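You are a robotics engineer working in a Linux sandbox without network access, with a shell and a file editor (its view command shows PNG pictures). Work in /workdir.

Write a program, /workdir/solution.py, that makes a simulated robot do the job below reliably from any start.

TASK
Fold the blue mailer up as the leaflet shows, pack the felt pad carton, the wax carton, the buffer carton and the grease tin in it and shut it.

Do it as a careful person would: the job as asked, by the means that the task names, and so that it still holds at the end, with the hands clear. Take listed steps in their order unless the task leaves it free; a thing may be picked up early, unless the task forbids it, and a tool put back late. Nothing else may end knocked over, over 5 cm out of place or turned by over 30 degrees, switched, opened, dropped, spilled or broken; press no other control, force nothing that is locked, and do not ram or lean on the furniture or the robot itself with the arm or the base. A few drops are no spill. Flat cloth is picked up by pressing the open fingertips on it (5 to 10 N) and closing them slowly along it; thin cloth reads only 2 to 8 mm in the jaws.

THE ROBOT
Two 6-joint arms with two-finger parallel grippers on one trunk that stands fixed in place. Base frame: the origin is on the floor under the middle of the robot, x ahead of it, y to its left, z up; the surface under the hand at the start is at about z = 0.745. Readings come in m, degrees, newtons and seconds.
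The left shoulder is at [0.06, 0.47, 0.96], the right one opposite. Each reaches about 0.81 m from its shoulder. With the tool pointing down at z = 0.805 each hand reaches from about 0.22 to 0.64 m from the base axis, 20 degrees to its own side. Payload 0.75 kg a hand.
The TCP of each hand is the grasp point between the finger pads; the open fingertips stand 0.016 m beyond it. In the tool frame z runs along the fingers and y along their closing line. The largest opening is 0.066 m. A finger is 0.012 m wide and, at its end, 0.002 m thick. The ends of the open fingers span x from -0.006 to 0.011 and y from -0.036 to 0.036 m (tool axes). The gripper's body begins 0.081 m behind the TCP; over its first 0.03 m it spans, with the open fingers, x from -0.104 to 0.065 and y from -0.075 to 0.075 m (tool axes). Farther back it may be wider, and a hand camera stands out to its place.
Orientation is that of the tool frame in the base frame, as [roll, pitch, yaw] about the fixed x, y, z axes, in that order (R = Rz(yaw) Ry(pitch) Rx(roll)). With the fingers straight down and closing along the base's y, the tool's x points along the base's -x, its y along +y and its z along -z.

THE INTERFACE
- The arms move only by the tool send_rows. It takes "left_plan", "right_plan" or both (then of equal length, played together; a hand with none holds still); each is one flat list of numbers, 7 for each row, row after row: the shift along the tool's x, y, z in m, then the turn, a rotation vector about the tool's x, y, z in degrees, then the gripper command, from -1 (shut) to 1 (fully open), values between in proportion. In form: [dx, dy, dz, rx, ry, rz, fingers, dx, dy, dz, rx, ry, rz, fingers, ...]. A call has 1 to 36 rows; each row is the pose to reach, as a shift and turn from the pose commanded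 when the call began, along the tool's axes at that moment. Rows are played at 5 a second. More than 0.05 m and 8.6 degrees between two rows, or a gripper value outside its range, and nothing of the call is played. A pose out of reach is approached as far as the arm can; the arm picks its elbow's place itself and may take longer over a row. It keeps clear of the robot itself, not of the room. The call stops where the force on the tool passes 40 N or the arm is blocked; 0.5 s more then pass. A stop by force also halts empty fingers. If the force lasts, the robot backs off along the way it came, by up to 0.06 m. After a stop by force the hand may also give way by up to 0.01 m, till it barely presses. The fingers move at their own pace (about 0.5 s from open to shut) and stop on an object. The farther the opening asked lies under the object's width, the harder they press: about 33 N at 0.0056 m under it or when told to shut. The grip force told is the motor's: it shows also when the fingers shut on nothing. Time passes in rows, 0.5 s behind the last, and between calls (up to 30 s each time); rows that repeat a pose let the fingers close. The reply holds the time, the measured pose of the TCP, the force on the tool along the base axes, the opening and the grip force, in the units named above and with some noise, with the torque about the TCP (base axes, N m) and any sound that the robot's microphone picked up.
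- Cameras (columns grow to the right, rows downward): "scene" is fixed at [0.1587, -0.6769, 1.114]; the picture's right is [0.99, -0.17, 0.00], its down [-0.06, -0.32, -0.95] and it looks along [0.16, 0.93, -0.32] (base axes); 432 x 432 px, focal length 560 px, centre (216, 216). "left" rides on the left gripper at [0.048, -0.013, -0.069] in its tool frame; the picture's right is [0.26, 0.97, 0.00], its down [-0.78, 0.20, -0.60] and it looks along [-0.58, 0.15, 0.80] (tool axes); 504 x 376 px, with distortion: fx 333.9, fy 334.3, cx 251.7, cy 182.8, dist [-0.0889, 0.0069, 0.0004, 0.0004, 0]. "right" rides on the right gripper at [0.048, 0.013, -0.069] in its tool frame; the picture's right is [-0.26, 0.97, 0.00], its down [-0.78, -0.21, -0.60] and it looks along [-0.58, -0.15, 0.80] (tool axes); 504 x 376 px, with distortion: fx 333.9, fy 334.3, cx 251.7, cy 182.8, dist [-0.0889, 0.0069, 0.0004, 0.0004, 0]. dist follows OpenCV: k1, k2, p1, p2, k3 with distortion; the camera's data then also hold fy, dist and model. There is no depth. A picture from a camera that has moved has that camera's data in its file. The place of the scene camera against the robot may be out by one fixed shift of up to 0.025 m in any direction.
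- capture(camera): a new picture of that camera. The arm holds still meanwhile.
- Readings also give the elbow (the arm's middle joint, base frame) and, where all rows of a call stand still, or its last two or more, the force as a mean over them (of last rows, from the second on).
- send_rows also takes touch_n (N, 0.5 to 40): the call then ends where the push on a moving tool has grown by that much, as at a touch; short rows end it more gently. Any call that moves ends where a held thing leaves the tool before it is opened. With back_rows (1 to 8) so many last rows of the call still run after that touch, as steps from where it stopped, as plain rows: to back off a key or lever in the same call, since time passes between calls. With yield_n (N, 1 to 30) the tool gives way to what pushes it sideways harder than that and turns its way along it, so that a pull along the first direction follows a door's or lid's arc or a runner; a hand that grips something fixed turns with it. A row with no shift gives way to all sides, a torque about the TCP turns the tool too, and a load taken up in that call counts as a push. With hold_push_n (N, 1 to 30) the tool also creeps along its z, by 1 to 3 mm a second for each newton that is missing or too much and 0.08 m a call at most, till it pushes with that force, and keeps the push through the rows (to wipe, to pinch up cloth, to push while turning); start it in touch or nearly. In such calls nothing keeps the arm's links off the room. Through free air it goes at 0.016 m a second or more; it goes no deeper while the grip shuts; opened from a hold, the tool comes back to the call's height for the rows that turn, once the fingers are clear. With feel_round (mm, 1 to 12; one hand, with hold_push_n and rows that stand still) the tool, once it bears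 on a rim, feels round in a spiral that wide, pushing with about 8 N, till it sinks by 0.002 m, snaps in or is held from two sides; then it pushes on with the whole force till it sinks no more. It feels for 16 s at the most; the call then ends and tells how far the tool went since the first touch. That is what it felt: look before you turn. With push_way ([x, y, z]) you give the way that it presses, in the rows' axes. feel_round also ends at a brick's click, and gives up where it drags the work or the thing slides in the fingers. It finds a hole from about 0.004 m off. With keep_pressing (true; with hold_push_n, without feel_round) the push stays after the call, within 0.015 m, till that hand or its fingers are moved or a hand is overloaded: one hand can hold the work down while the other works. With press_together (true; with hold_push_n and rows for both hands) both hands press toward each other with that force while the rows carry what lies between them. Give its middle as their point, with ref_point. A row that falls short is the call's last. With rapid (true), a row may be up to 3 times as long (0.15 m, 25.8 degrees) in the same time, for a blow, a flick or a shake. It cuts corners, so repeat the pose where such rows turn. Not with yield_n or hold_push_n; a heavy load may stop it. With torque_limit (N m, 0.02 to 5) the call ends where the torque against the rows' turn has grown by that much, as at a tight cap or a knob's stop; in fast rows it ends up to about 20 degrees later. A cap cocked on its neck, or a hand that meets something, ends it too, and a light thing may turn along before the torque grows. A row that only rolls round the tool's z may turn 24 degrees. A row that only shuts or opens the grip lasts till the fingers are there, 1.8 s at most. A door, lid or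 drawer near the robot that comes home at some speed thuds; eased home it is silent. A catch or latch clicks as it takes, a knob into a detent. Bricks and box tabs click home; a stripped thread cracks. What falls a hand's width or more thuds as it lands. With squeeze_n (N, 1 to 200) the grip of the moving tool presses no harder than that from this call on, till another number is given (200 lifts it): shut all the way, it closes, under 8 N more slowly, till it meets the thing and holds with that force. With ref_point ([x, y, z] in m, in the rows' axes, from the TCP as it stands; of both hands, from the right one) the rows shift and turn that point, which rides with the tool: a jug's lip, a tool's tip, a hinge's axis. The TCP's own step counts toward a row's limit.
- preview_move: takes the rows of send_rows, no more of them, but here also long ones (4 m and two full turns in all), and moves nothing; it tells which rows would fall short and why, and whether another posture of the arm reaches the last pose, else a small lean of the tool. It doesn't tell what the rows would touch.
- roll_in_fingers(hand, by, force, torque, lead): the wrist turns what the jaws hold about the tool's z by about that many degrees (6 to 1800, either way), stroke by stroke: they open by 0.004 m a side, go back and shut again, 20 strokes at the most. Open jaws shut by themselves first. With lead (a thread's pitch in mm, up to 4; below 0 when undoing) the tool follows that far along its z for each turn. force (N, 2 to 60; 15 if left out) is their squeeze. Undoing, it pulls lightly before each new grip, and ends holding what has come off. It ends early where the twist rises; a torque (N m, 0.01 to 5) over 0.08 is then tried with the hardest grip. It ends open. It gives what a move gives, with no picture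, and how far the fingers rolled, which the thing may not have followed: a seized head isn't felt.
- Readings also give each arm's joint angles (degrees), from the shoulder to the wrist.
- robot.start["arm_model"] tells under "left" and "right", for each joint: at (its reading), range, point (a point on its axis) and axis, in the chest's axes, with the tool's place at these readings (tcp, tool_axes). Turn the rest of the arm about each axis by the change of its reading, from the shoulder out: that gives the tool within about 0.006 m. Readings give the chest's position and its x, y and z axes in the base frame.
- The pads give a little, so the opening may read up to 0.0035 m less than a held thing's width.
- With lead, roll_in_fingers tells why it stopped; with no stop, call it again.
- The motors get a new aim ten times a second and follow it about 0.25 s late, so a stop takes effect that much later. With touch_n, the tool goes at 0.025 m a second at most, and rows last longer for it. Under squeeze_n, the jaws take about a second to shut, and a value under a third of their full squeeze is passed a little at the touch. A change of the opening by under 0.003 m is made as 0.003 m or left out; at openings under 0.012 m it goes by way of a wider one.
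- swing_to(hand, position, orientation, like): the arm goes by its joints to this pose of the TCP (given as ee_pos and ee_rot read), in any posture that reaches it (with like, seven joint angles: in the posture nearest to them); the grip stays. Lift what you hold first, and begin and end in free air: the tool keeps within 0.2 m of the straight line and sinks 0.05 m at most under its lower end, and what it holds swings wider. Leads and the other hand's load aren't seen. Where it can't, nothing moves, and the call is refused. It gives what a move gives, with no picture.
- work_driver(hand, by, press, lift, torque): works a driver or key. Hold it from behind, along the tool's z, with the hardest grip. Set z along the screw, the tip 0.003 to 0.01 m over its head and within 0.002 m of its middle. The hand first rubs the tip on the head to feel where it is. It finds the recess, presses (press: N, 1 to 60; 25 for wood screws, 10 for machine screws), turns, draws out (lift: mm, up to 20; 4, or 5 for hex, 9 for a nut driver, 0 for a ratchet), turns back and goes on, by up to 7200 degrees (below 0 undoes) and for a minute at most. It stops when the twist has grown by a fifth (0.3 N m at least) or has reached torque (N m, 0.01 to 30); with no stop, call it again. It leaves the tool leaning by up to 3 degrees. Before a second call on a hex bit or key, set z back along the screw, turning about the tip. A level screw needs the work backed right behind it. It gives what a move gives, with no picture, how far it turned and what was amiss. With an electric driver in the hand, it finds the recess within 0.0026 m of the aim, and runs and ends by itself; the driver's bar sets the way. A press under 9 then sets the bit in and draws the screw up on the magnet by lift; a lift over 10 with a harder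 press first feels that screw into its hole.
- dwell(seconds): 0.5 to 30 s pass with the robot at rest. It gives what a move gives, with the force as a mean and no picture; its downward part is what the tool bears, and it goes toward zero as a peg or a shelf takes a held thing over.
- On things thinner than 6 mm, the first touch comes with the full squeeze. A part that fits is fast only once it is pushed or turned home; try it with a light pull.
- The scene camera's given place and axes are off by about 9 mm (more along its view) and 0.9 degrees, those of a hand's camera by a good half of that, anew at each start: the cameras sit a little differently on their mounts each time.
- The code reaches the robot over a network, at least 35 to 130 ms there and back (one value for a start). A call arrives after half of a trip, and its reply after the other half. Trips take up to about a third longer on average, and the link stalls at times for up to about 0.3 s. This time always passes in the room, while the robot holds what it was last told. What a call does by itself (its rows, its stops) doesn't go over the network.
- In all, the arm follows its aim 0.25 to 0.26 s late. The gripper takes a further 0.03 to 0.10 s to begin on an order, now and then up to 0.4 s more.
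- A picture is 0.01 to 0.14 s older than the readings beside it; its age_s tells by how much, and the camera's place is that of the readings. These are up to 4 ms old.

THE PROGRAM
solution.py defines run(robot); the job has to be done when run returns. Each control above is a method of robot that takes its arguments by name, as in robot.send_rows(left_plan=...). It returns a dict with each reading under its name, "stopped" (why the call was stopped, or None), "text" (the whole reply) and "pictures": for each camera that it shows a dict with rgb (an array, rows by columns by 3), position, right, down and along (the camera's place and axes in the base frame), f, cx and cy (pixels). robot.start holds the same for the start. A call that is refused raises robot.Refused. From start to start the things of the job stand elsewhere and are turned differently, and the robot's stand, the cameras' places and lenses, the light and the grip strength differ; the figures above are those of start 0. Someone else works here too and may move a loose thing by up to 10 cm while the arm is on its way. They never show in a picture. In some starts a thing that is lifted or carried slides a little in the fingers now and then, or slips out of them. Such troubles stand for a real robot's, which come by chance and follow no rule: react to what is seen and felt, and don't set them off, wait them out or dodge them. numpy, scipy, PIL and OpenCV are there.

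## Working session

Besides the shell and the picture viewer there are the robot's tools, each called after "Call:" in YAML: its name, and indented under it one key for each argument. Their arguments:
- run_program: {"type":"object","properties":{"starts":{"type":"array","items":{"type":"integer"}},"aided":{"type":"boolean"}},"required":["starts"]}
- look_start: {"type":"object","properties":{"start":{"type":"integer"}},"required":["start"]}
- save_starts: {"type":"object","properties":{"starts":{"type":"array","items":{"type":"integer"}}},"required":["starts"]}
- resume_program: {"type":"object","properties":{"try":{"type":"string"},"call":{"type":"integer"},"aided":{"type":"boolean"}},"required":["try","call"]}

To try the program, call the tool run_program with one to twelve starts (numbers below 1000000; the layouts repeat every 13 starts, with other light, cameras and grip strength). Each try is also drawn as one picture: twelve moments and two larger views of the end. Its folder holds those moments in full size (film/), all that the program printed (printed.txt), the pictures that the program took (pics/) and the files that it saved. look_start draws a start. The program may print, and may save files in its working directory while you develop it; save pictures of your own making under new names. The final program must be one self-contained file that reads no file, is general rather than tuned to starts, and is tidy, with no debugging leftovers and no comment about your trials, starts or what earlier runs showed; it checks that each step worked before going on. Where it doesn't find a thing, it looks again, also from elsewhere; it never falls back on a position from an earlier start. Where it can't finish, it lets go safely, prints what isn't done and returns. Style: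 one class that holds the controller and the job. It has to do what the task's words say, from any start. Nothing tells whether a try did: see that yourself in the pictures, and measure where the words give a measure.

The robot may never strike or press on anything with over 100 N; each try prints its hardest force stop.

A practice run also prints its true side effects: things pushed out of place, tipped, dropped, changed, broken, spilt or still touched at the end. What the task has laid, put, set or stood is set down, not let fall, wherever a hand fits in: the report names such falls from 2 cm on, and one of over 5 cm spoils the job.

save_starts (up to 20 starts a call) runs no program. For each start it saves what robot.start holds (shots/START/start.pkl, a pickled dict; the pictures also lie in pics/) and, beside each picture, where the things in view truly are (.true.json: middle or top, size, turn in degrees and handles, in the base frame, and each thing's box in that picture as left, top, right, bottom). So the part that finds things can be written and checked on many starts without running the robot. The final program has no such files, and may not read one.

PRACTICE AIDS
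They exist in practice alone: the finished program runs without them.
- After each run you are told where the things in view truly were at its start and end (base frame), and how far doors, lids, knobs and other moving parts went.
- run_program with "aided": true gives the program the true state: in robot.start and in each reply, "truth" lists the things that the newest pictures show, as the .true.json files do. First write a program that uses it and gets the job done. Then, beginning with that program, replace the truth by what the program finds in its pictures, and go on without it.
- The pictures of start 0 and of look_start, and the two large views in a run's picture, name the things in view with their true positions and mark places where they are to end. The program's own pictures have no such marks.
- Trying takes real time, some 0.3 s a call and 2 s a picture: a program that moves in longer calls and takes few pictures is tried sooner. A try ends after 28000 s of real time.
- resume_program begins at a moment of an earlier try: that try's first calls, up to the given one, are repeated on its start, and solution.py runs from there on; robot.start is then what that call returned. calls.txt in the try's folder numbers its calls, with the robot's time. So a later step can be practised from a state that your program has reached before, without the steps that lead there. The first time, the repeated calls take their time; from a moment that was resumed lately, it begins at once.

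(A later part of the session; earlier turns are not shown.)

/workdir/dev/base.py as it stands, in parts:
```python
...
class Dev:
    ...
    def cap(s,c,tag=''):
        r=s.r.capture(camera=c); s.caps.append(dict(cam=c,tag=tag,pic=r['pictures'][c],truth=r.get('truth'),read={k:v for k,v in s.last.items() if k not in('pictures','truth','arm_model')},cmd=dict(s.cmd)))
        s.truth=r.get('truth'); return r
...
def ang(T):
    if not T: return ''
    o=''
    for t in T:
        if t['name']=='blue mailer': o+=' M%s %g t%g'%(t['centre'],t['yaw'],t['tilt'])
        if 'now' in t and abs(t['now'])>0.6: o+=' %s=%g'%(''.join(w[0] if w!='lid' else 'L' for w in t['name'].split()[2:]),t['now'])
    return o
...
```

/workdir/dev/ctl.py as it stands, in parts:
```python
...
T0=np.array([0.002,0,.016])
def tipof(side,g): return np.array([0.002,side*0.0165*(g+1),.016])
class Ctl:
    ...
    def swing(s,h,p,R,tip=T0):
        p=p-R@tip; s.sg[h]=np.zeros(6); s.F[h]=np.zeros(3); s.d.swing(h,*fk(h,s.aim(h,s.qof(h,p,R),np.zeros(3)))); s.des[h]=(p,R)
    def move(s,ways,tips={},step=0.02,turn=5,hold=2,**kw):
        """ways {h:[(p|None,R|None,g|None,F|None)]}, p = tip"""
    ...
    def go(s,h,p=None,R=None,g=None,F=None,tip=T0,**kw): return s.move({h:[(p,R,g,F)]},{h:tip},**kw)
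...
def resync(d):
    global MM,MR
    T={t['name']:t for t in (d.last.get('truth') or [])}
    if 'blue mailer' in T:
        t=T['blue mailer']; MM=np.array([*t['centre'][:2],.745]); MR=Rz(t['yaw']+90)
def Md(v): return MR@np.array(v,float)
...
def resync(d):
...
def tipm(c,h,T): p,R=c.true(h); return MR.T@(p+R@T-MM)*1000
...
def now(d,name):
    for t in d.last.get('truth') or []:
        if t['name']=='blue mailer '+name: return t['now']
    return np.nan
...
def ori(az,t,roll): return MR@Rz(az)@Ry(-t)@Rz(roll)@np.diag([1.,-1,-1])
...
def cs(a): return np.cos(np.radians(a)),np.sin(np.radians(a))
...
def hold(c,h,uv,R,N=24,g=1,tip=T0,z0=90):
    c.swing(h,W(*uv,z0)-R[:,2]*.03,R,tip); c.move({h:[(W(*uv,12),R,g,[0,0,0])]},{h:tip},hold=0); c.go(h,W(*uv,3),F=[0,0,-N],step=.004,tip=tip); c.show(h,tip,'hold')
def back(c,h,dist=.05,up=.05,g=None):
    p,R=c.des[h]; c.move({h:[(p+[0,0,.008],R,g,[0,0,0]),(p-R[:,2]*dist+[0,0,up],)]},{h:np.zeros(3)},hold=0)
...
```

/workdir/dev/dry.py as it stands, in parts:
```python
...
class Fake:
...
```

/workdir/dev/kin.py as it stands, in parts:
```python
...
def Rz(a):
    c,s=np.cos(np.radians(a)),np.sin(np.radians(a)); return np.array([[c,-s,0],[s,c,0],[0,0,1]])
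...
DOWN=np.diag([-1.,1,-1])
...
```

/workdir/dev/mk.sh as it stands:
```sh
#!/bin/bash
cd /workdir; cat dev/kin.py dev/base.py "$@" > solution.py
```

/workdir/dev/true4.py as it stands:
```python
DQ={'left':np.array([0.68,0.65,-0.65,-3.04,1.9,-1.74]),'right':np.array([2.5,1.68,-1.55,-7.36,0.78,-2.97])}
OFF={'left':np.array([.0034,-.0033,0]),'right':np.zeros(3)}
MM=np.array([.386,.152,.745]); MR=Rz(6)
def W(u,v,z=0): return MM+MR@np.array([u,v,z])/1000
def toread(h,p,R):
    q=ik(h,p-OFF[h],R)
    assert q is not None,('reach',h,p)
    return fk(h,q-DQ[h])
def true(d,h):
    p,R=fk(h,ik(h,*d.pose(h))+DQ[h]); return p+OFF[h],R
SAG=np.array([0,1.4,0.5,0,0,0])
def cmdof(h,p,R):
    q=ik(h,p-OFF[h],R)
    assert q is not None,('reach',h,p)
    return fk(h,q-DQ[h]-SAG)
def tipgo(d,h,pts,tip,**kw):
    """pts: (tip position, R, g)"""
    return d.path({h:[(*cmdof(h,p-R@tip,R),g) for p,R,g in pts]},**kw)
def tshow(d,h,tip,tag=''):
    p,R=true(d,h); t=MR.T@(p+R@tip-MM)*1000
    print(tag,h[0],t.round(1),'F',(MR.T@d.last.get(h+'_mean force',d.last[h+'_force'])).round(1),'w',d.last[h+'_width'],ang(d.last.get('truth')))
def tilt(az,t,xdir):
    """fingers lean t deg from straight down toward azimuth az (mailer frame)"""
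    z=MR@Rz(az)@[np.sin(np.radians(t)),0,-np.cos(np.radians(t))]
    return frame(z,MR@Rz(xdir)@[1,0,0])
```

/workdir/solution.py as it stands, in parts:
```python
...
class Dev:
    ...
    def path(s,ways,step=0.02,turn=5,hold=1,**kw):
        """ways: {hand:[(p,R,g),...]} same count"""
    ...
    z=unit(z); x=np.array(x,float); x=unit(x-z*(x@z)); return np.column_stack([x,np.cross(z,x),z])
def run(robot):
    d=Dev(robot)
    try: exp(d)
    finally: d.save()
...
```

Call:
run_program:
  starts: [4]
  aided: true

```text
start 4: the program crashed; ended at 18 s after 14 calls; force stops 0; side effects: spares box is still touched; picture: runs/024_start4/film.png
truly, at the start (base frame, m): blue mailer middle [0.386, 0.152, 0.746], turned -84.0 degrees; felt pad carton middle [0.424, -0.345, 0.763], turned -169.0 degrees; blue mailer inside top [0.389, 0.152, 0.748], turned -84.0 degrees; wax carton middle [0.411, -0.278, 0.763], turned -169.0 degrees; buffer carton middle [0.398, -0.213, 0.763], turned -169.0 degrees; grease tin middle [0.343, -0.153, 0.763], turned -169.0 degrees; blue mailer front wall middle [0.292, 0.143, 0.746], turned to 0.0 degrees (shut 90.0, open 0.0); blue mailer right front ear middle [0.306, 0.016, 0.746], turned to -0.0 degrees (shut 90.0, open 0.0); blue mailer right outer wall middle [0.399, 0.017, 0.746], turned to 0.0 degrees (shut 90.0, open 0.0); blue mailer right wall top middle [0.402, -0.019, 0.746], turned to 0.0 degrees (shut 90.0, open 0.0); blue mailer back wall middle [0.479, 0.161, 0.746], turned to -0.0 degrees (shut 90.0, open 0.0); spares board middle [0.405, -0.249, 0.749], turned -169.0 degrees; blue mailer right back ear middle [0.49, 0.034, 0.746], turned to 0.0 degrees (shut 90.0, open 0.0); blue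 mailer left front ear middle [0.281, 0.27, 0.746], turned to -0.0 degrees (shut 90.0, open 0.0); blue mailer right inner wall middle [0.406, -0.054, 0.746], turned to 0.0 degrees (shut 90.0, open 0.0); blue mailer left outer wall middle [0.372, 0.287, 0.746], turned to 0.0 degrees (shut 90.0, open 0.0)
truly, at the end (base frame, m): blue mailer middle [0.385, 0.152, 0.746], turned -84.0 degrees; felt pad carton middle [0.424, -0.345, 0.763], turned -169.0 degrees; blue mailer inside top [0.389, 0.152, 0.748], turned -84.0 degrees; wax carton middle [0.411, -0.278, 0.763], turned -169.0 degrees; buffer carton middle [0.398, -0.213, 0.763], turned -169.0 degrees; grease tin middle [0.343, -0.153, 0.763], turned -169.0 degrees; blue mailer front wall middle [0.292, 0.143, 0.746], turned to 0.0 degrees (shut 90.0, open 0.0); blue mailer back wall middle [0.479, 0.161, 0.746], turned to 0.0 degrees (shut 90.0, open 0.0); blue mailer right outer wall middle [0.399, 0.017, 0.746], turned to 0.0 degrees (shut 90.0, open 0.0); blue mailer left front ear middle [0.281, 0.27, 0.747], turned to -0.0 degrees (shut 90.0, open 0.0); blue mailer right back ear middle [0.49, 0.034, 0.746], turned to 0.0 degrees (shut 90.0, open 0.0); blue mailer right wall top middle [0.402, -0.019, 0.747], turned to -0.0 degrees (shut 90.0, open 0.0); blue mailer right front ear middle [0.306, 0.016, 0.746], turned to 0.0 degrees (shut 90.0, open 0.0); blue mailer right inner wall middle [0.405, -0.054, 0.747], turned to -0.0 degrees (shut 90.0, open 0.0); blue mailer lid middle [0.571, 0.17, 0.746], turned to -0.0 degrees (shut 90.0, open 0.0); blue mailer left outer wall middle [0.372, 0.287, 0.746], turned to 0.0 degrees (shut 90.0, open 0.0)
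truly, parts that move: blue mailer front wall turns from 90 (shut) to 0 (open) degrees: 0 at the start, 0 to 0 on the way, 0 at the end; blue mailer right front ear turns from 90 (shut) to 0 (open) degrees: -0 at the start, -0 to -0 on the way, 0 at the end; blue mailer right outer wall turns from 90 (shut) to 0 (open) degrees: 0 at the start, 0 to 0 on the way, 0 at the end; blue mailer right wall top turns from 90 (shut) to 0 (open) degrees: 0 at the start, 0 to 0 on the way, -0 at the end; blue mailer back wall turns from 90 (shut) to 0 (open) degrees: -0 at the start, -0 to -0 on the way, 0 at the end; blue mailer right back ear turns from 90 (shut) to 0 (open) degrees: 0 at the start, 0 to 0 on the way, 0 at the end; blue mailer left front ear turns from 90 (shut) to 0 (open) degrees: -0 at the start, -0 to -0 on the way, -0 at the end; blue mailer right inner wall turns from 90 (shut) to 0 (open) degrees: 0 at the start, 0 to 0 on the way, -0 at the end
hold r [ 18.  -33.5   1.4] e [-2.  -3.5 -1.6] F [-2. -1. 28.] w 66.0  M[0.385, 0.152, 0.746] -84 t0 
front wall 0 90 3 z0 -1.6 -2.7,-0.1/0 -2.6,-0.2/0 -2.3,-0.2/0 rest 0.0
Traceback (most recent call last):
  File "solution.py", line 99, in run
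    try: exp(d)
         ~~~^^^
  File "solution.py", line 316, in exp
    wedge(c,h,(-126.5,25),0,'front wall',t,roll,P); resync(d)
    ~~~~~^^^^^^^^^^^^^^^^^^^^^^^^^^^^^^^^^^^^^^^^^
  File "solution.py", line 304, in wedge
    c.go(h,W(*a,-2),F=[0,0,-P],step=.004,hold=1); z=tipm(c,h,T)[2]; o=[]
    ~~~~^^^^^^^^^^^^^^^^^^^^^^^^^^^^^^^^^^^^^^^^
  File "solution.py", line 174, in go
    def go(s,h,p=None,R=None,g=None,F=None,tip=T0,**kw): return s.move({h:[(p,R,g,F)]},{h:tip},**kw)
                                                                ~~~~~~^^^^^^^^^^^^^^^^^^^^^^^^^^^^^^
  File "solution.py", line 173, in move
    return d.path(rows,step=0.049,turn=8.5,hold=hold,**kw)
           ~~~~~~^^^^^^^^^^^^^^^^^^^^^^^^^^^^^^^^^^^^^^^^^
  File "solution.py", line 73, in path
    if sh: raise RuntimeError(sh)
           ^^^^^^^^^^^^^^^^^^^^^^
RuntimeError: ["left hand out of reach, approached as far as the arm can: row 2 (row 2: the arm would meet the robot's body; short by 0.003 m and 0.0 degrees)"]
```

```bash
cd /workdir/dev; cat >> ctl.py <<'E'
def wedge(c,h,e,inw,name,t=0,roll=90,P=3,g=-1,Ns=(5,12),off=6,side=0,lift=0,r=65):
    d=c.d; R=ori(inw,t,roll); n=Rz(inw)[:2,0]; e=np.array(e,float); a=e-n*off
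    R=Rot.from_rotvec(Md([*n,0])*side,degrees=True).as_matrix()@R
    T=T0 if g<0 else tipof(np.sign(-R[2,1]),1)
    c.move({h:[(W(*a,30),R,g,[0,0,0]),(W(*a,6),)]},{h:T},hold=0)
    c.go(h,W(*a,-2),F=[0,0,-P],step=.004,hold=1,tip=T); z=tipm(c,h,T)[2]; o=[]
    for N in Ns:
        c.move({h:[(W(*(e+n*1),z),R,g,Md([*(n*N),-P]))]},{h:T},step=.003,hold=5); p=tipm(c,h,T); adv=(p[:2]-e)@n; o.append('%.1f,%.1f/%g'%(adv,p[2]-z,now(d,name)))
        if adv>6: break
    for A in range(4,lift+1,4):
        c.go(h,W(*(e+n*(1+r*(1-cs(A)[0]))),z+r*cs(A)[1]),F=Md([*(n*N),1]),tip=T,hold=0)
        q=tipm(c,h,T); o.append('| %.0f,%.1f/%.1f'%((q[:2]-e)@n,q[2]-z,r*cs(now(d,name))[1]))
    c.move({h:[(W(*a,z+2+r*cs(lift)[1]),R,g,[0,0,0]),(W(*a,30),)]},{h:T},hold=0)
    print(g,t,roll,side,'P',P,'z0 %.1f'%z,*o,'rest',now(d,name))
    return now(d,name)>3
E
cat > e13.py <<'E'
def exp(d):
    np.set_printoptions(suppress=True)
    c=Ctl(d); h='left'
    c.swing('right',np.array([.25,-.3,.95]),DOWN); c.swing(h,W(60,0,100),tilt(0,0,180)); d.cap('scene')
    c.go(h,W(60,0,10),g=1); c.go(h,W(60,0,3),F=[0,0,-12],step=.003); c.go(h,W(120,0,3),step=.008); c.go(h,W(120,0,100),F=[0,0,0]); resync(d)
    c.swing(h,W(-130,30,110),ori(0,0,90))
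    hold(c,'right',(20,-30),ori(70,40,0),N=30); d.cap('scene'); d.cap('left'); resync(d)
    for g,t,roll,side,P,lift in ((-1,4,90,0,6,0),(-1,10,90,0,6,0),(-1,0,135,0,6,0),(-1,6,135,0,6,0),(-1,0,180,0,6,0),(1,15,90,0,3,0),(1,15,90,10,6,0),(1,20,90,0,3,0),(1,20,90,10,8,0),(1,28,90,10,8,0),(-1,0,90,0,3,32),(1,15,90,10,5,32)):
        if wedge(c,h,(-126.5,25),0,'front wall',t,roll,P,g,side=side,lift=lift): break
        resync(d)
E
cd ..; dev/mk.sh dev/true4.py dev/ctl.py dev/e13.py; python3 dev/dry.py 4
```

```text
dry ok
```

Call:
run_program:
  starts: [4]
  aided: true

```text
start 4: the program ran to its end; ended at 131 s after 89 calls; force stops 0; side effects: spares box is still touched; picture: runs/025_start4/film.png
truly, at the start (base frame, m): blue mailer middle [0.386, 0.152, 0.746], turned -84.0 degrees; felt pad carton middle [0.424, -0.345, 0.763], turned -169.0 degrees; blue mailer inside top [0.389, 0.152, 0.748], turned -84.0 degrees; wax carton middle [0.411, -0.278, 0.763], turned -169.0 degrees; buffer carton middle [0.398, -0.213, 0.763], turned -169.0 degrees; grease tin middle [0.343, -0.153, 0.763], turned -169.0 degrees; blue mailer front wall middle [0.292, 0.143, 0.746], turned to 0.0 degrees (shut 90.0, open 0.0); blue mailer right front ear middle [0.306, 0.016, 0.746], turned to -0.0 degrees (shut 90.0, open 0.0); blue mailer right outer wall middle [0.399, 0.017, 0.746], turned to 0.0 degrees (shut 90.0, open 0.0); blue mailer right wall top middle [0.402, -0.019, 0.746], turned to 0.0 degrees (shut 90.0, open 0.0); blue mailer back wall middle [0.479, 0.161, 0.746], turned to -0.0 degrees (shut 90.0, open 0.0); spares board middle [0.405, -0.249, 0.749], turned -169.0 degrees; blue mailer right back ear middle [0.49, 0.034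, 0.746], turned to 0.0 degrees (shut 90.0, open 0.0); blue mailer left front ear middle [0.281, 0.27, 0.746], turned to -0.0 degrees (shut 90.0, open 0.0); blue mailer right inner wall middle [0.406, -0.054, 0.746], turned to 0.0 degrees (shut 90.0, open 0.0); blue mailer left outer wall middle [0.372, 0.287, 0.746], turned to 0.0 degrees (shut 90.0, open 0.0)
truly, at the end (base frame, m): blue mailer middle [0.437, 0.142, 0.746], turned -86.0 degrees; felt pad carton middle [0.424, -0.345, 0.763], turned -169.0 degrees; blue mailer inside top [0.441, 0.142, 0.748], turned -86.0 degrees; wax carton middle [0.411, -0.278, 0.763], turned -169.0 degrees; buffer carton middle [0.398, -0.213, 0.763], turned -169.0 degrees; grease tin middle [0.343, -0.153, 0.763], turned -169.0 degrees; blue mailer front wall middle [0.344, 0.135, 0.751], turned to 8.9 degrees (shut 90.0, open 0.0); blue mailer back wall middle [0.531, 0.148, 0.747], turned to 0.0 degrees (shut 90.0, open 0.0); blue mailer right outer wall middle [0.447, 0.006, 0.747], turned to 0.1 degrees (shut 90.0, open 0.0); blue mailer right back ear middle [0.539, 0.021, 0.747], turned to 0.1 degrees (shut 90.0, open 0.0); blue mailer left front ear middle [0.336, 0.262, 0.751], turned to 0.0 degrees (shut 90.0, open 0.0); blue mailer right wall top middle [0.449, -0.03, 0.747], turned to 0.0 degrees (shut 90.0, open 0.0); blue mailer right front ear middle [0.354, 0.008, 0.751], turned to 0.1 degrees (shut 90.0, open 0.0); blue mailer right inner wall middle [0.452, -0.065, 0.747], turned to 0.0 degrees (shut 90.0, open 0.0); blue mailer left outer wall middle [0.427, 0.277, 0.747], turned to 0.2 degrees (shut 90.0, open 0.0); blue mailer lid middle [0.623, 0.155, 0.747], turned to -0.0 degrees (shut 90.0, open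 0.0)
truly, parts that move: blue mailer front wall turns from 90 (shut) to 0 (open) degrees: 0 at the start, 0 to 29.8 on the way, 8.9 at the end; blue mailer right front ear turns from 90 (shut) to 0 (open) degrees: -0 at the start, -0 to 0.1 on the way, 0.1 at the end; blue mailer right outer wall turns from 90 (shut) to 0 (open) degrees: 0 at the start, 0 to 0.1 on the way, 0.1 at the end; blue mailer right wall top turns from 90 (shut) to 0 (open) degrees: 0 at the start, 0 to 0 on the way, 0 at the end; blue mailer back wall turns from 90 (shut) to 0 (open) degrees: -0 at the start, -0 to -0 on the way, 0 at the end; blue mailer right back ear turns from 90 (shut) to 0 (open) degrees: 0 at the start, 0 to 0.1 on the way, 0.1 at the end; blue mailer left front ear turns from 90 (shut) to 0 (open) degrees: -0 at the start, -0 to -0 on the way, 0 at the end; blue mailer right inner wall turns from 90 (shut) to 0 (open) degrees: 0 at the start, 0 to 0 on the way, 0 at the end
hold r [ 18.8 -33.4   1. ] e [-1.2 -3.4 -2. ] F [ 5.  7. 25.] w 66.0  M[0.43, 0.144, 0.746] -84 t0 
-1 4 90 0 P 6 z0 -0.8 -5.9,0.1/0.1 -0.4,-0.0/0 rest 0.0
-1 10 90 0 P 6 z0 -0.4 -6.4,0.0/0 -0.9,0.0/0 rest 0.0
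-1 0 135 0 P 6 z0 -0.8 -6.7,0.0/0 -4.2,-0.2/0 rest 0.2
-1 6 135 0 P 6 z0 -0.3 -7.1,-0.1/0.2 -3.8,-0.1/0.2 rest 0.2
-1 0 180 0 P 6 z0 -0.6 -6.6,-0.0/0.2 -3.7,-0.2/0.2 rest 0.2
1 15 90 0 P 3 z0 -0.2 -5.9,-0.0/0.2 3.1,-0.0/-0 rest 0.0
1 15 90 10 P 6 z0 0.8 -7.3,-0.1/0 3.1,-0.2/0.1 rest 0.1
1 20 90 0 P 3 z0 0.0 -3.5,0.2/0.1 2.2,0.2/0 rest 0.0
1 20 90 10 P 8 z0 0.7 -6.8,0.3/0 -2.5,0.3/0 rest 0.0
1 28 90 10 P 8 z0 1.0 -2.3,0.3/0 2.5,0.4/0 rest 0.1
-1 0 90 0 P 3 z0 -0.7 -0.4,-0.0/-0 -0.1,-0.1/-0 | 2,0.7/0.2 | 3,4.2/3.9 | 3,8.0/7.5 | 4,12.0/11.6 | 5,17.2/16.7 | 26,28.9/0.9 | 35,33.7/0.9 | 36,37.5/0.9 rest 0.8
1 15 90 10 P 5 z0 0.7 -6.5,0.0/0.8 3.7,0.0/0.6 | 4,2.2/2.6 | 4,5.7/6.1 | 5,9.9/10.5 | 5,13.8/14.2 | 6,17.4/17.8 | 8,21.6/22.0 | 10,26.6/26.9 | 12,31.9/32.3 rest 8.9
```

```bash
cd /workdir/dev; cat >> ctl.py <<'E'
def wedge(c,h,e,inw,name,seq,t=15,roll=90,P=3,N=10,off=5,side=10,fdir=None):
    d=c.d; n=Rz(inw)[:2,0]; e=np.array(e,float); a=e-n*off; f=Rz(inw if fdir is None else fdir)[:2,0]*N
    RR=lambda t: Rot.from_rotvec(Md([*n,0])*side,degrees=True).as_matrix()@ori(inw,t,roll); R=RR(t); T=tipof(np.sign(-R[2,1]),1)
    c.move({h:[(W(*a,30),R,1,[0,0,0]),(W(*a,6),)]},{h:T},hold=0)
    c.go(h,W(*a,-2),F=[0,0,-P],step=.004,hold=1,tip=T); z=tipm(c,h,T)[2]; o=[]
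    c.move({h:[(W(*(e+n*1),z),R,1,Md([*f,-P]))]},{h:T},step=.003,hold=2); p=tipm(c,h,T); print(name,t,side,N,'z0 %.1f adv %.1f'%(z,(p[:2]-e)@n))
    for du,dz,tt in seq:
        c.go(h,W(*(e+n*(1+du)),z+dz),RR(tt),F=Md([*f,1]),tip=T,hold=0,step=.01)
        q=tipm(c,h,T); print('  t%d %.1f,%.1f'%(tt,(q[:2]-e)@n,q[2]-z),ang(d.last.get('truth')).split('t0')[-1])
    c.move({h:[(W(*(e-n*12),z+dz+5),None,1,[0,0,0]),(W(*a,dz+50),R)]},{h:T},hold=0); print(' rest',ang(d.last.get('truth')))
E
cat > e13.py <<'E'
def exp(d):
    np.set_printoptions(suppress=True)
    c=Ctl(d); h='left'
    c.swing(h,W(200,130,110),ori(-160,15,90))
    hold(c,'right',(-20,-30),ori(70,35,0),N=30); d.cap('scene'); d.cap('left'); resync(d)
    wedge(c,h,(222.5,140.3),-160,'wing',[(0,10,15),(0,12,25),(0,14,33),(3,40,33),(7,60,33),(12,80,33)],fdir=-148); resync(d)
    c.swing(h,W(0,240,110),ori(-90,15,90)); d.cap('left')
    wedge(c,h,(0,239.2),-90,'liw',[(0,10,15),(0,12,25),(0,12,35),(0,12,45)]); resync(d)
    c.swing(h,W(100,200,150),DOWN); back(c,'right')
    c.swing(h,W(60,0,100),tilt(0,0,180)); d.cap('scene')
    c.go(h,W(60,0,10),g=1); c.go(h,W(60,0,3),F=[0,0,-12],step=.003); c.go(h,W(125,0,3),step=.008); c.go(h,W(125,0,100),F=[0,0,0]); resync(d)
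    c.swing(h,W(-130,30,110),ori(0,0,90))
    hold(c,'right',(20,-30),ori(70,40,0),N=30); d.cap('scene'); d.cap('left'); resync(d)
    wedge(c,h,(-126.5,25),0,'fw',[(0,8,15),(0,8,22),(0,8,29),(0,8,35),(3,20,35),(9,32,35),(19,45,35)])
E
cd ..; dev/mk.sh dev/true4.py dev/ctl.py dev/e13.py; python3 dev/dry.py 4
```

```text
Traceback (most recent call last):
  File "/workdir/dev/dry.py", line 21, in <module>
    with contextlib.redirect_stdout(io.StringIO()): runpy.run_path('/workdir/solution.py')['run'](Fake(int(sys.argv[1])))
                                                    ~~~~~~~~~~~~~~~~~~~~~~~~~~~~~~~~~~~~~~~~~~~~~^^^^^^^^^^^^^^^^^^^^^^^^
  File "/workdir/solution.py", line 99, in run
    try: exp(d)
         ~~~^^^
  File "/workdir/solution.py", line 340, in exp
    wedge(c,h,(222.5,140.3),-160,'wing',[(0,10,15),(0,12,25),(0,14,33),(3,40,33),(7,60,33),(12,80,33)],fdir=-148); resync(d)
    ~~~~~^^^^^^^^^^^^^^^^^^^^^^^^^^^^^^^^^^^^^^^^^^^^^^^^^^^^^^^^^^^^^^^^^^^^^^^^^^^^^^^^^^^^^^^^^^^^^^^^^^^^^^^^
  File "/workdir/solution.py", line 332, in wedge
    c.go(h,W(*(e+n*(1+du)),z+dz),RR(tt),F=Md([*f,1]),tip=T,hold=0,step=.01)
    ~~~~^^^^^^^^^^^^^^^^^^^^^^^^^^^^^^^^^^^^^^^^^^^^^^^^^^^^^^^^^^^^^^^^^^^
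  File "/workdir/solution.py", line 174, in go
    def go(s,h,p=None,R=None,g=None,F=None,tip=T0,**kw): return s.move({h:[(p,R,g,F)]},{h:tip},**kw)
                                                                ~~~~~~^^^^^^^^^^^^^^^^^^^^^^^^^^^^^^
  File "/workdir/solution.py", line 168, in move
    a=k/m; Rk=R0@Rot.from_rotvec(rv*a).as_matrix(); pk=p0+(p-p0)*a-Rk@tips.get(h,T0); q=s.qof(h,pk,Rk)
                                                                                        ~~~~~^^^^^^^^^
  File "/workdir/solution.py", line 150, in qof
    assert np.all((q>LIM[:,0])&(q<LIM[:,1])),('limit',h,q)
           ~~~~~~^^^^^^^^^^^^^^^^^^^^^^^^^^^
AssertionError: ('limit', 'left', array([  7.68713303,  70.43553636,  29.0311921 ,  25.79069194,
       103.38477914, 121.63307737]))
```

```bash
cd /workdir/dev; cat > e13.py <<'E'
def drag(c,du):
    d=c.d; h='left'; c.swing(h,W(60,0,100),tilt(0,0,180)); d.cap('scene')
    c.go(h,W(60,0,10),g=1); c.go(h,W(60,0,3),F=[0,0,-12],step=.003); c.go(h,W(60+du,0,3),step=.008); c.go(h,W(60+du,0,100),F=[0,0,0]); resync(d)
def exp(d):
    np.set_printoptions(suppress=True)
    c=Ctl(d); h='left'; c.swing('right',np.array([.25,-.3,.95]),DOWN); drag(c,-40)
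    c.swing(h,W(200,130,110),ori(-160,15,90))
    hold(c,'right',(-20,-30),ori(70,25,0),N=30); d.cap('scene'); d.cap('left'); resync(d)
    wedge(c,h,(222.5,140.3),-160,'wing',[(0,10,15),(0,12,23),(0,14,30),(3,40,30),(7,60,30),(12,80,30)],fdir=-148); resync(d)
    c.swing(h,W(0,240,110),ori(-90,15,90)); d.cap('left')
    wedge(c,h,(0,239.2),-90,'liw',[(0,10,15),(0,12,25),(0,12,35),(0,12,45)]); resync(d)
    c.swing(h,W(100,200,150),DOWN); back(c,'right'); drag(c,100)
    c.swing(h,W(-130,30,110),ori(0,0,90))
    hold(c,'right',(20,-30),ori(70,40,0),N=30); d.cap('scene'); d.cap('left'); resync(d)
    wedge(c,h,(-126.5,25),0,'fw',[(0,8,15),(0,8,22),(0,8,29),(3,20,29),(9,32,29),(19,45,29)])
E
cd ..; dev/mk.sh dev/true4.py dev/ctl.py dev/e13.py; sed -i 's/^def run(robot):/def run(robot):/' solution.py; cat >> dev/dry.py <<'E'
E
python3 - <<'E'
import sys,runpy,os,io,contextlib
sys.path.insert(0,'/workdir/dev'); import dry, numpy as np
os.chdir('/tmp'); src=open('/workdir/solution.py').read().replace('def exp(d):','def resync(d): pass\n_d=drag\ndef drag(c,du):\n    global MM\n    _d(c,du); MM=W(du*.8,0)\ndef exp(d):')
G={}; exec(src,G)
with contextlib.redirect_stdout(io.StringIO()): G['run'](dry.Fake(4))
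print('ok')
E
```

```text
Traceback (most recent call last):
  File "<stdin>", line 5, in <module>
  File "<string>", line 99, in run
  File "<string>", line 349, in exp
  File "<string>", line 154, in swing
  File "<string>", line 150, in qof
AssertionError: ('limit', 'left', array([  5.31090393,  -4.56346461, 136.41144698,  20.31144272,
        46.98123119, 177.52690819]))
```

```bash
cd /workdir/dev; cat >> ctl.py <<'E'
def drag(c,du):
    global MM
    d=c.d; h='left'; c.swing(h,W(60,0,100),tilt(0,0,180)); d.cap('scene')
    c.go(h,W(60,0,10),g=1); c.go(h,W(60,0,3),F=[0,0,-12],step=.003); c.go(h,W(60+du,0,3),step=.008); c.go(h,W(60+du,0,100),F=[0,0,0]); MM=W(du*.8,0); resync(d)
E
sed -i '1,3d' e13.py; sed -i "s/ori(-90,15,90)/ori(-90,15,-90)/; s/(0,12,45)\])/(0,12,45)],roll=-90)/" e13.py; cd ..; dev/mk.sh dev/true4.py dev/ctl.py dev/e13.py; python3 dev/dry.py 4
```

```text
Traceback (most recent call last):
  File "/workdir/dev/dry.py", line 21, in <module>
    with contextlib.redirect_stdout(io.StringIO()): runpy.run_path('/workdir/solution.py')['run'](Fake(int(sys.argv[1])))
                                                    ~~~~~~~~~~~~~~~~~~~~~~~~~~~~~~~~~~~~~~~~~~~~~^^^^^^^^^^^^^^^^^^^^^^^^
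  File "/workdir/solution.py", line 99, in run
    try: exp(d)
         ~~~^^^
  File "/workdir/solution.py", line 349, in exp
    hold(c,'right',(20,-30),ori(70,40,0),N=30); d.cap('scene'); d.cap('left'); resync(d)
    ~~~~^^^^^^^^^^^^^^^^^^^^^^^^^^^^^^^^^^^^^^
  File "/workdir/solution.py", line 261, in hold
    c.swing(h,W(*uv,z0)-R[:,2]*.03,R,tip); c.move({h:[(W(*uv,12),R,g,[0,0,0])]},{h:tip},hold=0); c.go(h,W(*uv,3),F=[0,0,-N],step=.004,tip=tip); c.show(h,tip,'hold')
                                                                                                 ~~~~^^^^^^^^^^^^^^^^^^^^^^^^^^^^^^^^^^^^^^^^^
  File "/workdir/solution.py", line 174, in go
    def go(s,h,p=None,R=None,g=None,F=None,tip=T0,**kw): return s.move({h:[(p,R,g,F)]},{h:tip},**kw)
                                                                ~~~~~~^^^^^^^^^^^^^^^^^^^^^^^^^^^^^^
  File "/workdir/solution.py", line 168, in move
    a=k/m; Rk=R0@Rot.from_rotvec(rv*a).as_matrix(); pk=p0+(p-p0)*a-Rk@tips.get(h,T0); q=s.qof(h,pk,Rk)
                                                                                        ~~~~~^^^^^^^^^
  File "/workdir/solution.py", line 150, in qof
    assert np.all((q>LIM[:,0])&(q<LIM[:,1])),('limit',h,q)
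           ~~~~~~^^^^^^^^^^^^^^^^^^^^^^^^^^^
AssertionError: ('limit', 'right', array([ 51.92205647,  70.11073005,  37.52375423,  25.40091279,
        37.68812137, 140.50816105]))
```

```bash
cd /workdir; sed -i "s/hold(c,'right',(20,-30),ori(70,40,0),N=30)/hold(c,'right',(10,-45),ori(70,45,0),N=30)/" dev/e13.py;  dev/mk.sh dev/true4.py dev/ctl.py dev/e13.py; python3 dev/dry.py 4
```

```text
dry ok
```

Call:
run_program:
  starts: [4]
  aided: true

```text
start 4: the program crashed; ended at 58 s after 42 calls; force stops 0; side effects: none; picture: runs/026_start4/film.png
truly, at the start (base frame, m): blue mailer middle [0.386, 0.152, 0.746], turned -84.0 degrees; felt pad carton middle [0.424, -0.345, 0.763], turned -169.0 degrees; blue mailer inside top [0.389, 0.152, 0.748], turned -84.0 degrees; wax carton middle [0.411, -0.278, 0.763], turned -169.0 degrees; buffer carton middle [0.398, -0.213, 0.763], turned -169.0 degrees; grease tin middle [0.343, -0.153, 0.763], turned -169.0 degrees; blue mailer front wall middle [0.292, 0.143, 0.746], turned to 0.0 degrees (shut 90.0, open 0.0); blue mailer right front ear middle [0.306, 0.016, 0.746], turned to -0.0 degrees (shut 90.0, open 0.0); blue mailer right outer wall middle [0.399, 0.017, 0.746], turned to 0.0 degrees (shut 90.0, open 0.0); blue mailer right wall top middle [0.402, -0.019, 0.746], turned to 0.0 degrees (shut 90.0, open 0.0); blue mailer back wall middle [0.479, 0.161, 0.746], turned to -0.0 degrees (shut 90.0, open 0.0); spares board middle [0.405, -0.249, 0.749], turned -169.0 degrees; blue mailer right back ear middle [0.49, 0.034, 0.746], turned to 0.0 degrees (shut 90.0, open 0.0); blue mailer left front ear middle [0.281, 0.27, 0.746], turned to -0.0 degrees (shut 90.0, open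 0.0); blue mailer right inner wall middle [0.406, -0.054, 0.746], turned to 0.0 degrees (shut 90.0, open 0.0); blue mailer left outer wall middle [0.372, 0.287, 0.746], turned to 0.0 degrees (shut 90.0, open 0.0)
truly, at the end (base frame, m): blue mailer middle [0.436, 0.146, 0.747], turned -80.0 degrees; felt pad carton middle [0.424, -0.345, 0.763], turned -169.0 degrees; blue mailer inside top [0.439, 0.147, 0.748], turned -80.0 degrees; wax carton middle [0.411, -0.278, 0.763], turned -169.0 degrees; buffer carton middle [0.398, -0.213, 0.763], turned -169.0 degrees; grease tin middle [0.343, -0.153, 0.763], turned -169.0 degrees; blue mailer back wall middle [0.528, 0.162, 0.747], turned to -0.0 degrees (shut 90.0, open 0.0); blue mailer front wall middle [0.343, 0.131, 0.747], turned to 0.0 degrees (shut 90.0, open 0.0); blue mailer right front ear middle [0.366, 0.005, 0.747], turned to 0.0 degrees (shut 90.0, open 0.0); blue mailer lid middle [0.619, 0.178, 0.746], turned to 0.0 degrees (shut 90.0, open 0.0); blue mailer left back ear middle [0.506, 0.288, 0.747], turned to 0.0 degrees (shut 90.0, open 0.0); blue mailer right outer wall middle [0.458, 0.012, 0.747], turned to 0.0 degrees (shut 90.0, open 0.0); blue mailer left lid wing middle [0.601, 0.292, 0.747], turned to 0.0 degrees (shut 90.0, open 0.0); blue mailer right back ear middle [0.548, 0.036, 0.747], turned to 0.1 degrees (shut 90.0, open 0.0); blue mailer left outer wall middle [0.413, 0.28, 0.746], turned to -0.0 degrees (shut 90.0, open 0.0); blue mailer left front ear middle [0.323, 0.256, 0.747], turned to 0.0 degrees (shut 90.0, open 0.0)
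truly, parts that move: blue mailer front wall turns from 90 (shut) to 0 (open) degrees: 0 at the start, 0 to 0 on the way, 0 at the end; blue mailer right front ear turns from 90 (shut) to 0 (open) degrees: -0 at the start, -0 to -0 on the way, 0 at the end; blue mailer right outer wall turns from 90 (shut) to 0 (open) degrees: 0 at the start, 0 to 0 on the way, 0 at the end; blue mailer right wall top turns from 90 (shut) to 0 (open) degrees: 0 at the start, 0 to 0 on the way, 0 at the end; blue mailer back wall turns from 90 (shut) to 0 (open) degrees: -0 at the start, -0 to -0 on the way, -0 at the end; blue mailer right back ear turns from 90 (shut) to 0 (open) degrees: 0 at the start, 0 to 0.1 on the way, 0.1 at the end; blue mailer left front ear turns from 90 (shut) to 0 (open) degrees: -0 at the start, -0 to -0 on the way, 0 at the end; blue mailer right inner wall turns from 90 (shut) to 0 (open) degrees: 0 at the start, 0 to 0 on the way, -0 at the end
hold r [-22.6 -33.2   1.5] e [-2.6 -3.2 -1.5] F [ 3.  5. 26.] w 66.0  M[0.356, 0.154, 0.746] -83 t0 
wing 15 10 10 z0 -1.0 adv 3.2
  t15 35.8,3.8 
  t23 30.6,12.2 
  t30 29.5,15.8 
  t30 32.6,37.2 
  t30 36.8,56.0 
  t30 41.1,77.8 
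 rest  M[0.354, 0.153, 0.746] -82 t0
liw 15 10 10 z0 0.6 adv 3.8
  t15 4.1,10.6  liw=3.2 lwt=3.3 low=0.8
  t25 16.9,14.1  liw=0.7 lwt=0.7
  t35 17.5,15.9  liw=0.7 lwt=0.7
  t45 15.3,17.0  liw=0.7 lwt=0.7
 rest  M[0.355, 0.152, 0.746] -83 t0 liw=0.7 lwt=0.7
Traceback (most recent call last):
  File "solution.py", line 99, in run
    try: exp(d)
         ~~~^^^
  File "solution.py", line 348, in exp
    c.swing(h,W(-130,30,110),ori(0,0,90))
    ~~~~~~~^^^^^^^^^^^^^^^^^^^^^^^^^^^^^^
  File "solution.py", line 154, in swing
    p=p-R@tip; s.sg[h]=np.zeros(6); s.F[h]=np.zeros(3); s.d.swing(h,*fk(h,s.aim(h,s.qof(h,p,R),np.zeros(3)))); s.des[h]=(p,R)
                                                        ~~~~~~~~~^^^^^^^^^^^^^^^^^^^^^^^^^^^^^^^^^^^^^^^^^^^^
  File "solution.py", line 46, in swing
    r=s.r.swing_to(hand=h,position=[float(x) for x in p],orientation=[float(x) for x in toRPY(R)],like=[float(x) for x in np.insert(q,2,0)])
Refused: it found no way there; nothing moved
```

```bash
cd /workdir/dev; sed -i "s/^        q=tipm(c,h,T); print('  t%d/        if CAP: d.cap(h,'%s%d'%(name,dz))\n        q=tipm(c,h,T); print('  t%d/; s/^\(    c.move({h:\[(W(\*(e+n\*1),z),R,1,Md(\[\*f,-P\]))\]}.*\)$/\1; CAP and d.cap(h,name)/" ctl.py; echo "CAP=True" >> ctl.py; cat > e13.py <<'E'
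def exp(d):
    np.set_printoptions(suppress=True)
    c=Ctl(d); h='left'
    c.swing(h,W(200,130,110),ori(-160,15,90))
    hold(c,'right',(-20,-30),ori(70,35,0),N=30); d.cap('scene'); d.cap('left'); resync(d)
    wedge(c,h,(224,136),-160,'wing',[(0,3,8),(0,15,8),(1,30,8),(3,45,8),(7,60,8),(12,80,8),(20,100,8)],fdir=-152,N=3,P=1.5,t=8,side=0); resync(d)
    c.swing(h,W(0,240,110),ori(-90,15,-90)); d.cap('left')
    wedge(c,h,(0,239.2),-90,'liw',[(0,3,8),(1,15,8),(5,30,8),(11,45,8),(20,60,8)],roll=-90,N=3,P=1.5,t=8,side=0); resync(d)
E
cd ..; dev/mk.sh dev/true4.py dev/ctl.py dev/e13.py; python3 dev/dry.py 4; tail -14 dev/ctl.py | head -10 | cut -c1-220
```

```text
dry ok
    RR=lambda t: Rot.from_rotvec(Md([*n,0])*side,degrees=True).as_matrix()@ori(inw,t,roll); R=RR(t); T=tipof(np.sign(-R[2,1]),1)
    c.move({h:[(W(*a,30),R,1,[0,0,0]),(W(*a,6),)]},{h:T},hold=0)
    c.go(h,W(*a,-2),F=[0,0,-P],step=.004,hold=1,tip=T); z=tipm(c,h,T)[2]; o=[]
    c.move({h:[(W(*(e+n*1),z),R,1,Md([*f,-P]))]},{h:T},step=.003,hold=2); p=tipm(c,h,T); print(name,t,side,N,'z0 %.1f adv %.1f'%(z,(p[:2]-e)@n)); CAP and d.cap(h,name)
    for du,dz,tt in seq:
        c.go(h,W(*(e+n*(1+du)),z+dz),RR(tt),F=Md([*f,1]),tip=T,hold=0,step=.01)
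        if CAP: d.cap(h,'%s%d'%(name,dz))
        q=tipm(c,h,T); print('  t%d %.1f,%.1f'%(tt,(q[:2]-e)@n,q[2]-z),ang(d.last.get('truth')).split('t0')[-1])
    c.move({h:[(W(*(e-n*12),z+dz+5),None,1,[0,0,0]),(W(*a,dz+50),R)]},{h:T},hold=0); print(' rest',ang(d.last.get('truth')))
def drag(c,du):
```

Call:
run_program:
  starts: [4]
  aided: true

```text
start 4: the program ran to its end; ended at 34 s after 42 calls; force stops 0; side effects: spares box is still touched; picture: runs/027_start4/film.png
truly, at the start (base frame, m): blue mailer middle [0.386, 0.152, 0.746], turned -84.0 degrees; felt pad carton middle [0.424, -0.345, 0.763], turned -169.0 degrees; blue mailer inside top [0.389, 0.152, 0.748], turned -84.0 degrees; wax carton middle [0.411, -0.278, 0.763], turned -169.0 degrees; buffer carton middle [0.398, -0.213, 0.763], turned -169.0 degrees; grease tin middle [0.343, -0.153, 0.763], turned -169.0 degrees; blue mailer front wall middle [0.292, 0.143, 0.746], turned to 0.0 degrees (shut 90.0, open 0.0); blue mailer right front ear middle [0.306, 0.016, 0.746], turned to -0.0 degrees (shut 90.0, open 0.0); blue mailer right outer wall middle [0.399, 0.017, 0.746], turned to 0.0 degrees (shut 90.0, open 0.0); blue mailer right wall top middle [0.402, -0.019, 0.746], turned to 0.0 degrees (shut 90.0, open 0.0); blue mailer back wall middle [0.479, 0.161, 0.746], turned to -0.0 degrees (shut 90.0, open 0.0); spares board middle [0.405, -0.249, 0.749], turned -169.0 degrees; blue mailer right back ear middle [0.49, 0.034, 0.746], turned to 0.0 degrees (shut 90.0, open 0.0); blue mailer left front ear middle [0.281, 0.27, 0.746], turned to -0.0 degrees (shut 90.0, open 0.0); blue mailer right inner wall middle [0.406, -0.054, 0.746], turned to 0.0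 degrees (shut 90.0, open 0.0); blue mailer left outer wall middle [0.372, 0.287, 0.746], turned to 0.0 degrees (shut 90.0, open 0.0)
truly, at the end (base frame, m): blue mailer middle [0.385, 0.152, 0.746], turned -84.0 degrees; felt pad carton middle [0.424, -0.345, 0.763], turned -169.0 degrees; blue mailer inside top [0.389, 0.152, 0.748], turned -84.0 degrees; wax carton middle [0.411, -0.278, 0.763], turned -169.0 degrees; buffer carton middle [0.398, -0.213, 0.763], turned -169.0 degrees; grease tin middle [0.343, -0.153, 0.763], turned -169.0 degrees; blue mailer front wall middle [0.292, 0.142, 0.747], turned to 0.0 degrees (shut 90.0, open 0.0); blue mailer right outer wall middle [0.399, 0.017, 0.747], turned to 0.0 degrees (shut 90.0, open 0.0); blue mailer right front ear middle [0.306, 0.016, 0.747], turned to 0.0 degrees (shut 90.0, open 0.0); blue mailer back wall middle [0.478, 0.162, 0.747], turned to 0.3 degrees (shut 90.0, open 0.0); blue mailer left inner wall middle [0.364, 0.358, 0.748], turned to 0.7 degrees (shut 90.0, open 0.0); blue mailer right wall top middle [0.402, -0.019, 0.747], turned to -0.0 degrees (shut 90.0, open 0.0); blue mailer left wall top middle [0.367, 0.323, 0.747], turned to 0.9 degrees (shut 90.0, open 0.0); blue mailer right back ear middle [0.49, 0.035, 0.747], turned to 0.0 degrees (shut 90.0, open 0.0); blue mailer left outer wall middle [0.371, 0.287, 0.747], turned to 0.5 degrees (shut 90.0, open 0.0); blue mailer right inner wall middle [0.406, -0.054, 0.747], turned to -0.0 degrees (shut 90.0, open 0.0)
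truly, parts that move: blue mailer front wall turns from 90 (shut) to 0 (open) degrees: 0 at the start, 0 to 0 on the way, 0 at the end; blue mailer right front ear turns from 90 (shut) to 0 (open) degrees: -0 at the start, -0 to -0 on the way, 0 at the end; blue mailer right outer wall turns from 90 (shut) to 0 (open) degrees: 0 at the start, 0 to 0 on the way, 0 at the end; blue mailer right wall top turns from 90 (shut) to 0 (open) degrees: 0 at the start, 0 to 0 on the way, -0 at the end; blue mailer back wall turns from 90 (shut) to 0 (open) degrees: -0 at the start, -0 to 8.7 on the way, 0.3 at the end; blue mailer right back ear turns from 90 (shut) to 0 (open) degrees: 0 at the start, 0 to 0 on the way, 0 at the end; blue mailer left front ear turns from 90 (shut) to 0 (open) degrees: -0 at the start, -0 to -0 on the way, 0 at the end; blue mailer right inner wall turns from 90 (shut) to 0 (open) degrees: 0 at the start, 0 to 0 on the way, -0 at the end
hold r [-21.5 -33.8   2.1] e [-1.5 -3.8 -0.9] F [-2. -1. 29.] w 66.0  M[0.385, 0.152, 0.746] -84 t0 
wing 8 0 3 z0 -2.3 adv 0.2
  t8 0.6,0.5 
  t8 1.3,11.0  lLw=1.8 bw=2.3 L=1.6
  t8 2.8,26.2  lLw=3.9 bw=5.7 L=3.9
  t8 5.6,40.3  lLw=6.3 bw=8.7 L=6.4
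  t8 19.3,54.7 
  t8 22.0,75.3 
  t8 31.1,95.5 
 rest  M[0.385, 0.152, 0.746] -84 t0
liw 8 0 3 z0 -1.0 adv -3.6
  t8 2.2,2.3 
  t8 5.3,14.4  liw=0.7 lwt=0.9
  t8 8.7,30.0  liw=0.7 lwt=0.9
  t8 14.9,45.1  liw=0.7 lwt=0.9
  t8 25.5,59.2  lwt=0.9 liw=0.7
 rest  M[0.385, 0.152, 0.746] -84 t0 liw=0.7 lwt=0.9
```

```bash
cd /workdir; python3 - <<'E'
import pickle,cv2,numpy as np
C=pickle.load(open('runs/027_start4/caps.pkl','rb'))
ims=[]
for i in (2,4,6,7,11,12):
    c=C[i]; im=c['pic']['rgb'][:,:,::-1]; x=(395 if i<10 else 150)
    im=im[110:230,max(0,x-80):x+80] if False else im
    im=(255*(im/255.)**.6).astype(np.uint8); cv2.putText(im,c['tag'],(3,14),0,.5,(0,255,255)); ims.append(im)
cv2.imwrite('/tmp/a.png',np.vstack([np.hstack(ims[:3]),np.hstack(ims[3:])]))
E
```

```text
(no output)
```

View /tmp/a.png

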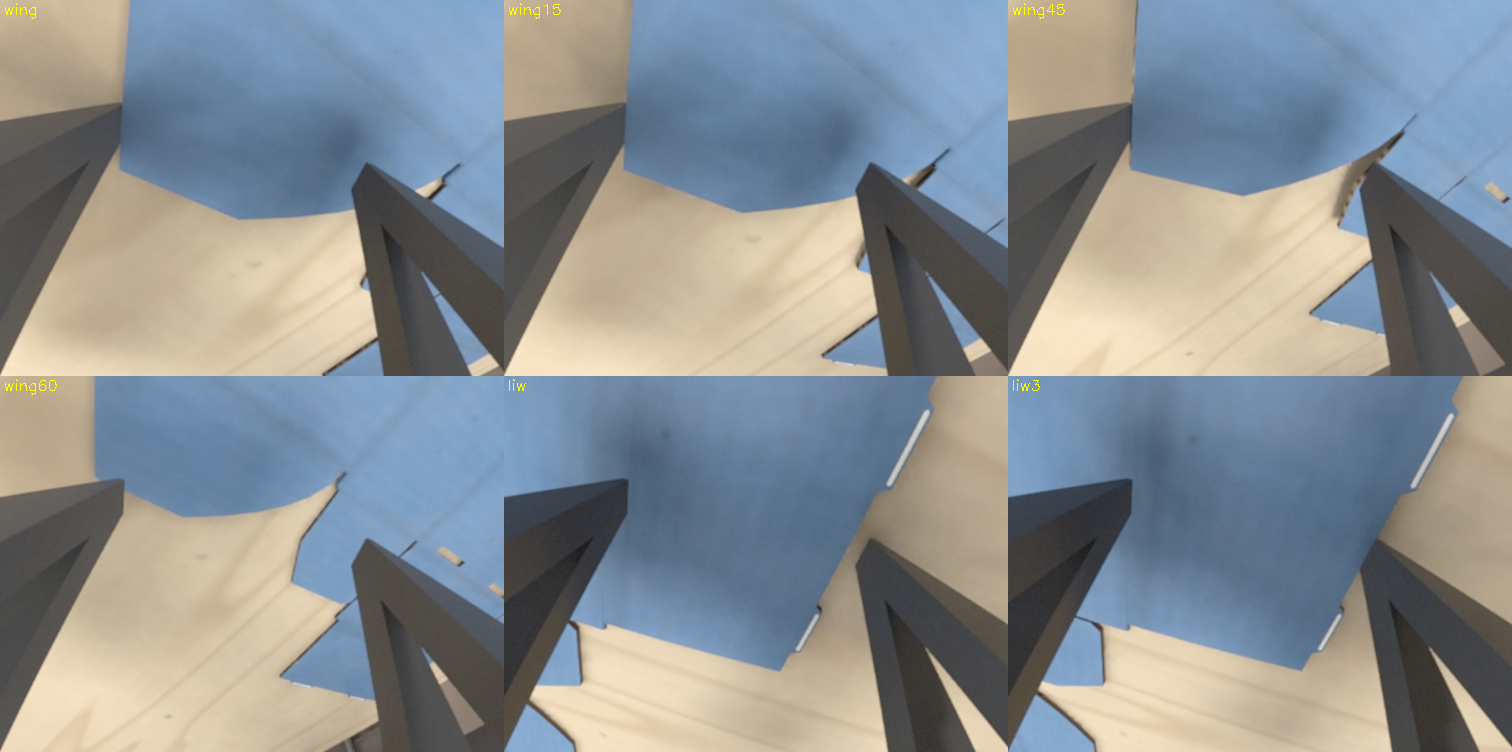

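```bash
cd /workdir; for r in 016 017 018 019; do echo == $r; grep -E "z0|rest" runs/${r}_start4/printed.txt | cut -c1-230; grep -E "crack\(c,h?'?.*'(left|right|front)" runs/${r}_start4/solution.py | grep -v def | cut -c1-200; done; grep -E "^(90|120|150|165|175) [0-9]" runs/019_start4/printed.txt
```

```text
== 016
== 017
10 2 z0 -0.2 in [-125.2  -18.6    0.5] -124.8,3.3/2.4 -124.8,3.6/2.4 -124.8,4.2/2.4 -121.9,5.2/1.5 F [-0. -0. -5.]
10 5 z0 -0.3 in [-124.6  -18.9   -0. ] -124.3,3.6/3.9 -124.2,3.8/4.1 -124.1,4.0/4.3 -124.1,4.1/4.5 F [-4. -1. -6.]
10 9 z0 -0.2 in [-120.4  -18.6    0.3] -119.9,3.2/2.8 -119.8,3.3/3.1 -119.6,3.5/3.2 -119.5,3.7/3.4 F [-5. -2. -6.]
0 5 z0 1.8 in [-113.6  -18.6    3. ] -113.9,6.7/0.0 -113.8,6.9/0.0 -113.6,7.0/0.0 -113.5,7.1/0.0 F [ 2. -2. -4.]
25 2 z0 0.3 in [-125.2  -18.4    0.6] -125.0,3.5/2.5 -122.2,4.8/1.4 -122.1,5.1/1.4 -122.0,5.3/1.4 F [-0.  0. -5.]
25 5 z0 0.6 in [-124.8  -19.6    1.2] -116.3,6.1/0.2 -115.7,6.7/0.2 -115.5,6.9/0.2 -115.3,7.1/0.2 F [-2.  1. -5.]
25 9 z0 0.4 in [-123.3  -19.4    1.8] -109.4,7.6/1.1 -108.0,8.1/1.1 -108.0,8.3/1.1 -107.9,8.5/1.1 F [-0. -0. -5.]
40 5 z0 1.1 in [-124.2  -18.2    1.8] -115.7,6.7/1.0 -115.6,6.9/1.0 -115.5,7.0/1.0 -115.5,7.2/1.0 F [-0. -1. -6.]
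== 018
front wall 8 6 z0 -0.4 in [-124.7   22.    -0.1] 2,1.8/1.5 2,4.7/4.3 2,8.2/7.8 3,12.6/12.2 18,22.4/0.0 22,32.8/0.0 32,46.0/0.0 rest 0.0
front wall 6 10 z0 -0.3 in [-123.1   21.5    0.1] 5,0.9/0.5 6,3.9/3.6 6,8.0/7.6 7,12.1/11.4 8,16.3/15.7 32,35.0/4.1 42,48.3/4.1 rest 3.6
    T=crack(c,h,(-126.5,V),0,65,90,'front wall'); resync(d)
    if now(d,'front wall')<8: T=crack(c,h,(-126.5,V),0,65,90,'front wall',t=6,N=10); resync(d)
== 019
front wall 8 6 z0 -0.3 in [-124.    22.2   -0. ] 3,1.0/0.7 3,4.3/4.1 3,8.4/8.1 12,17.9/0.0 17,22.4/0.0 22,32.7/0.0 32,46.3/0.0 rest 0.0
front wall 6 10 z0 -0.5 in [-124.1   20.9    0. ] 4,0.9/0.3 5,4.0/3.4 5,7.7/7.1 8,12.0/11.3 9,16.6/15.7 12,26.8/25.9 42,47.2/6.1 rest 5.4
front wall 20 3 z0 0.2 in [-128.5   20.5    0.3] 3,3.2/8.9 4,7.3/13.0 4,10.8/15.6 5,13.7/17.7 5,18.2/20.7 7,26.4/27.6 15,39.8/40.6 rest 13.8
    T=crack(c,h,(-126.5,V),0,65,90,'front wall'); resync(d)
    if now(d,'front wall')<8: T=crack(c,h,(-126.5,V),0,65,90,'front wall',t=6,N=10); resync(d)
    if now(d,'front wall')<8: T=crack(c,h,(-126.5,V),0,65,90,'front wall',t=20,N=3); resync(d)
90 81.9 40.3
120 108.4 76.2
150 126.5 79.0
165 138.7 80.7
175 140.1 80.6
```

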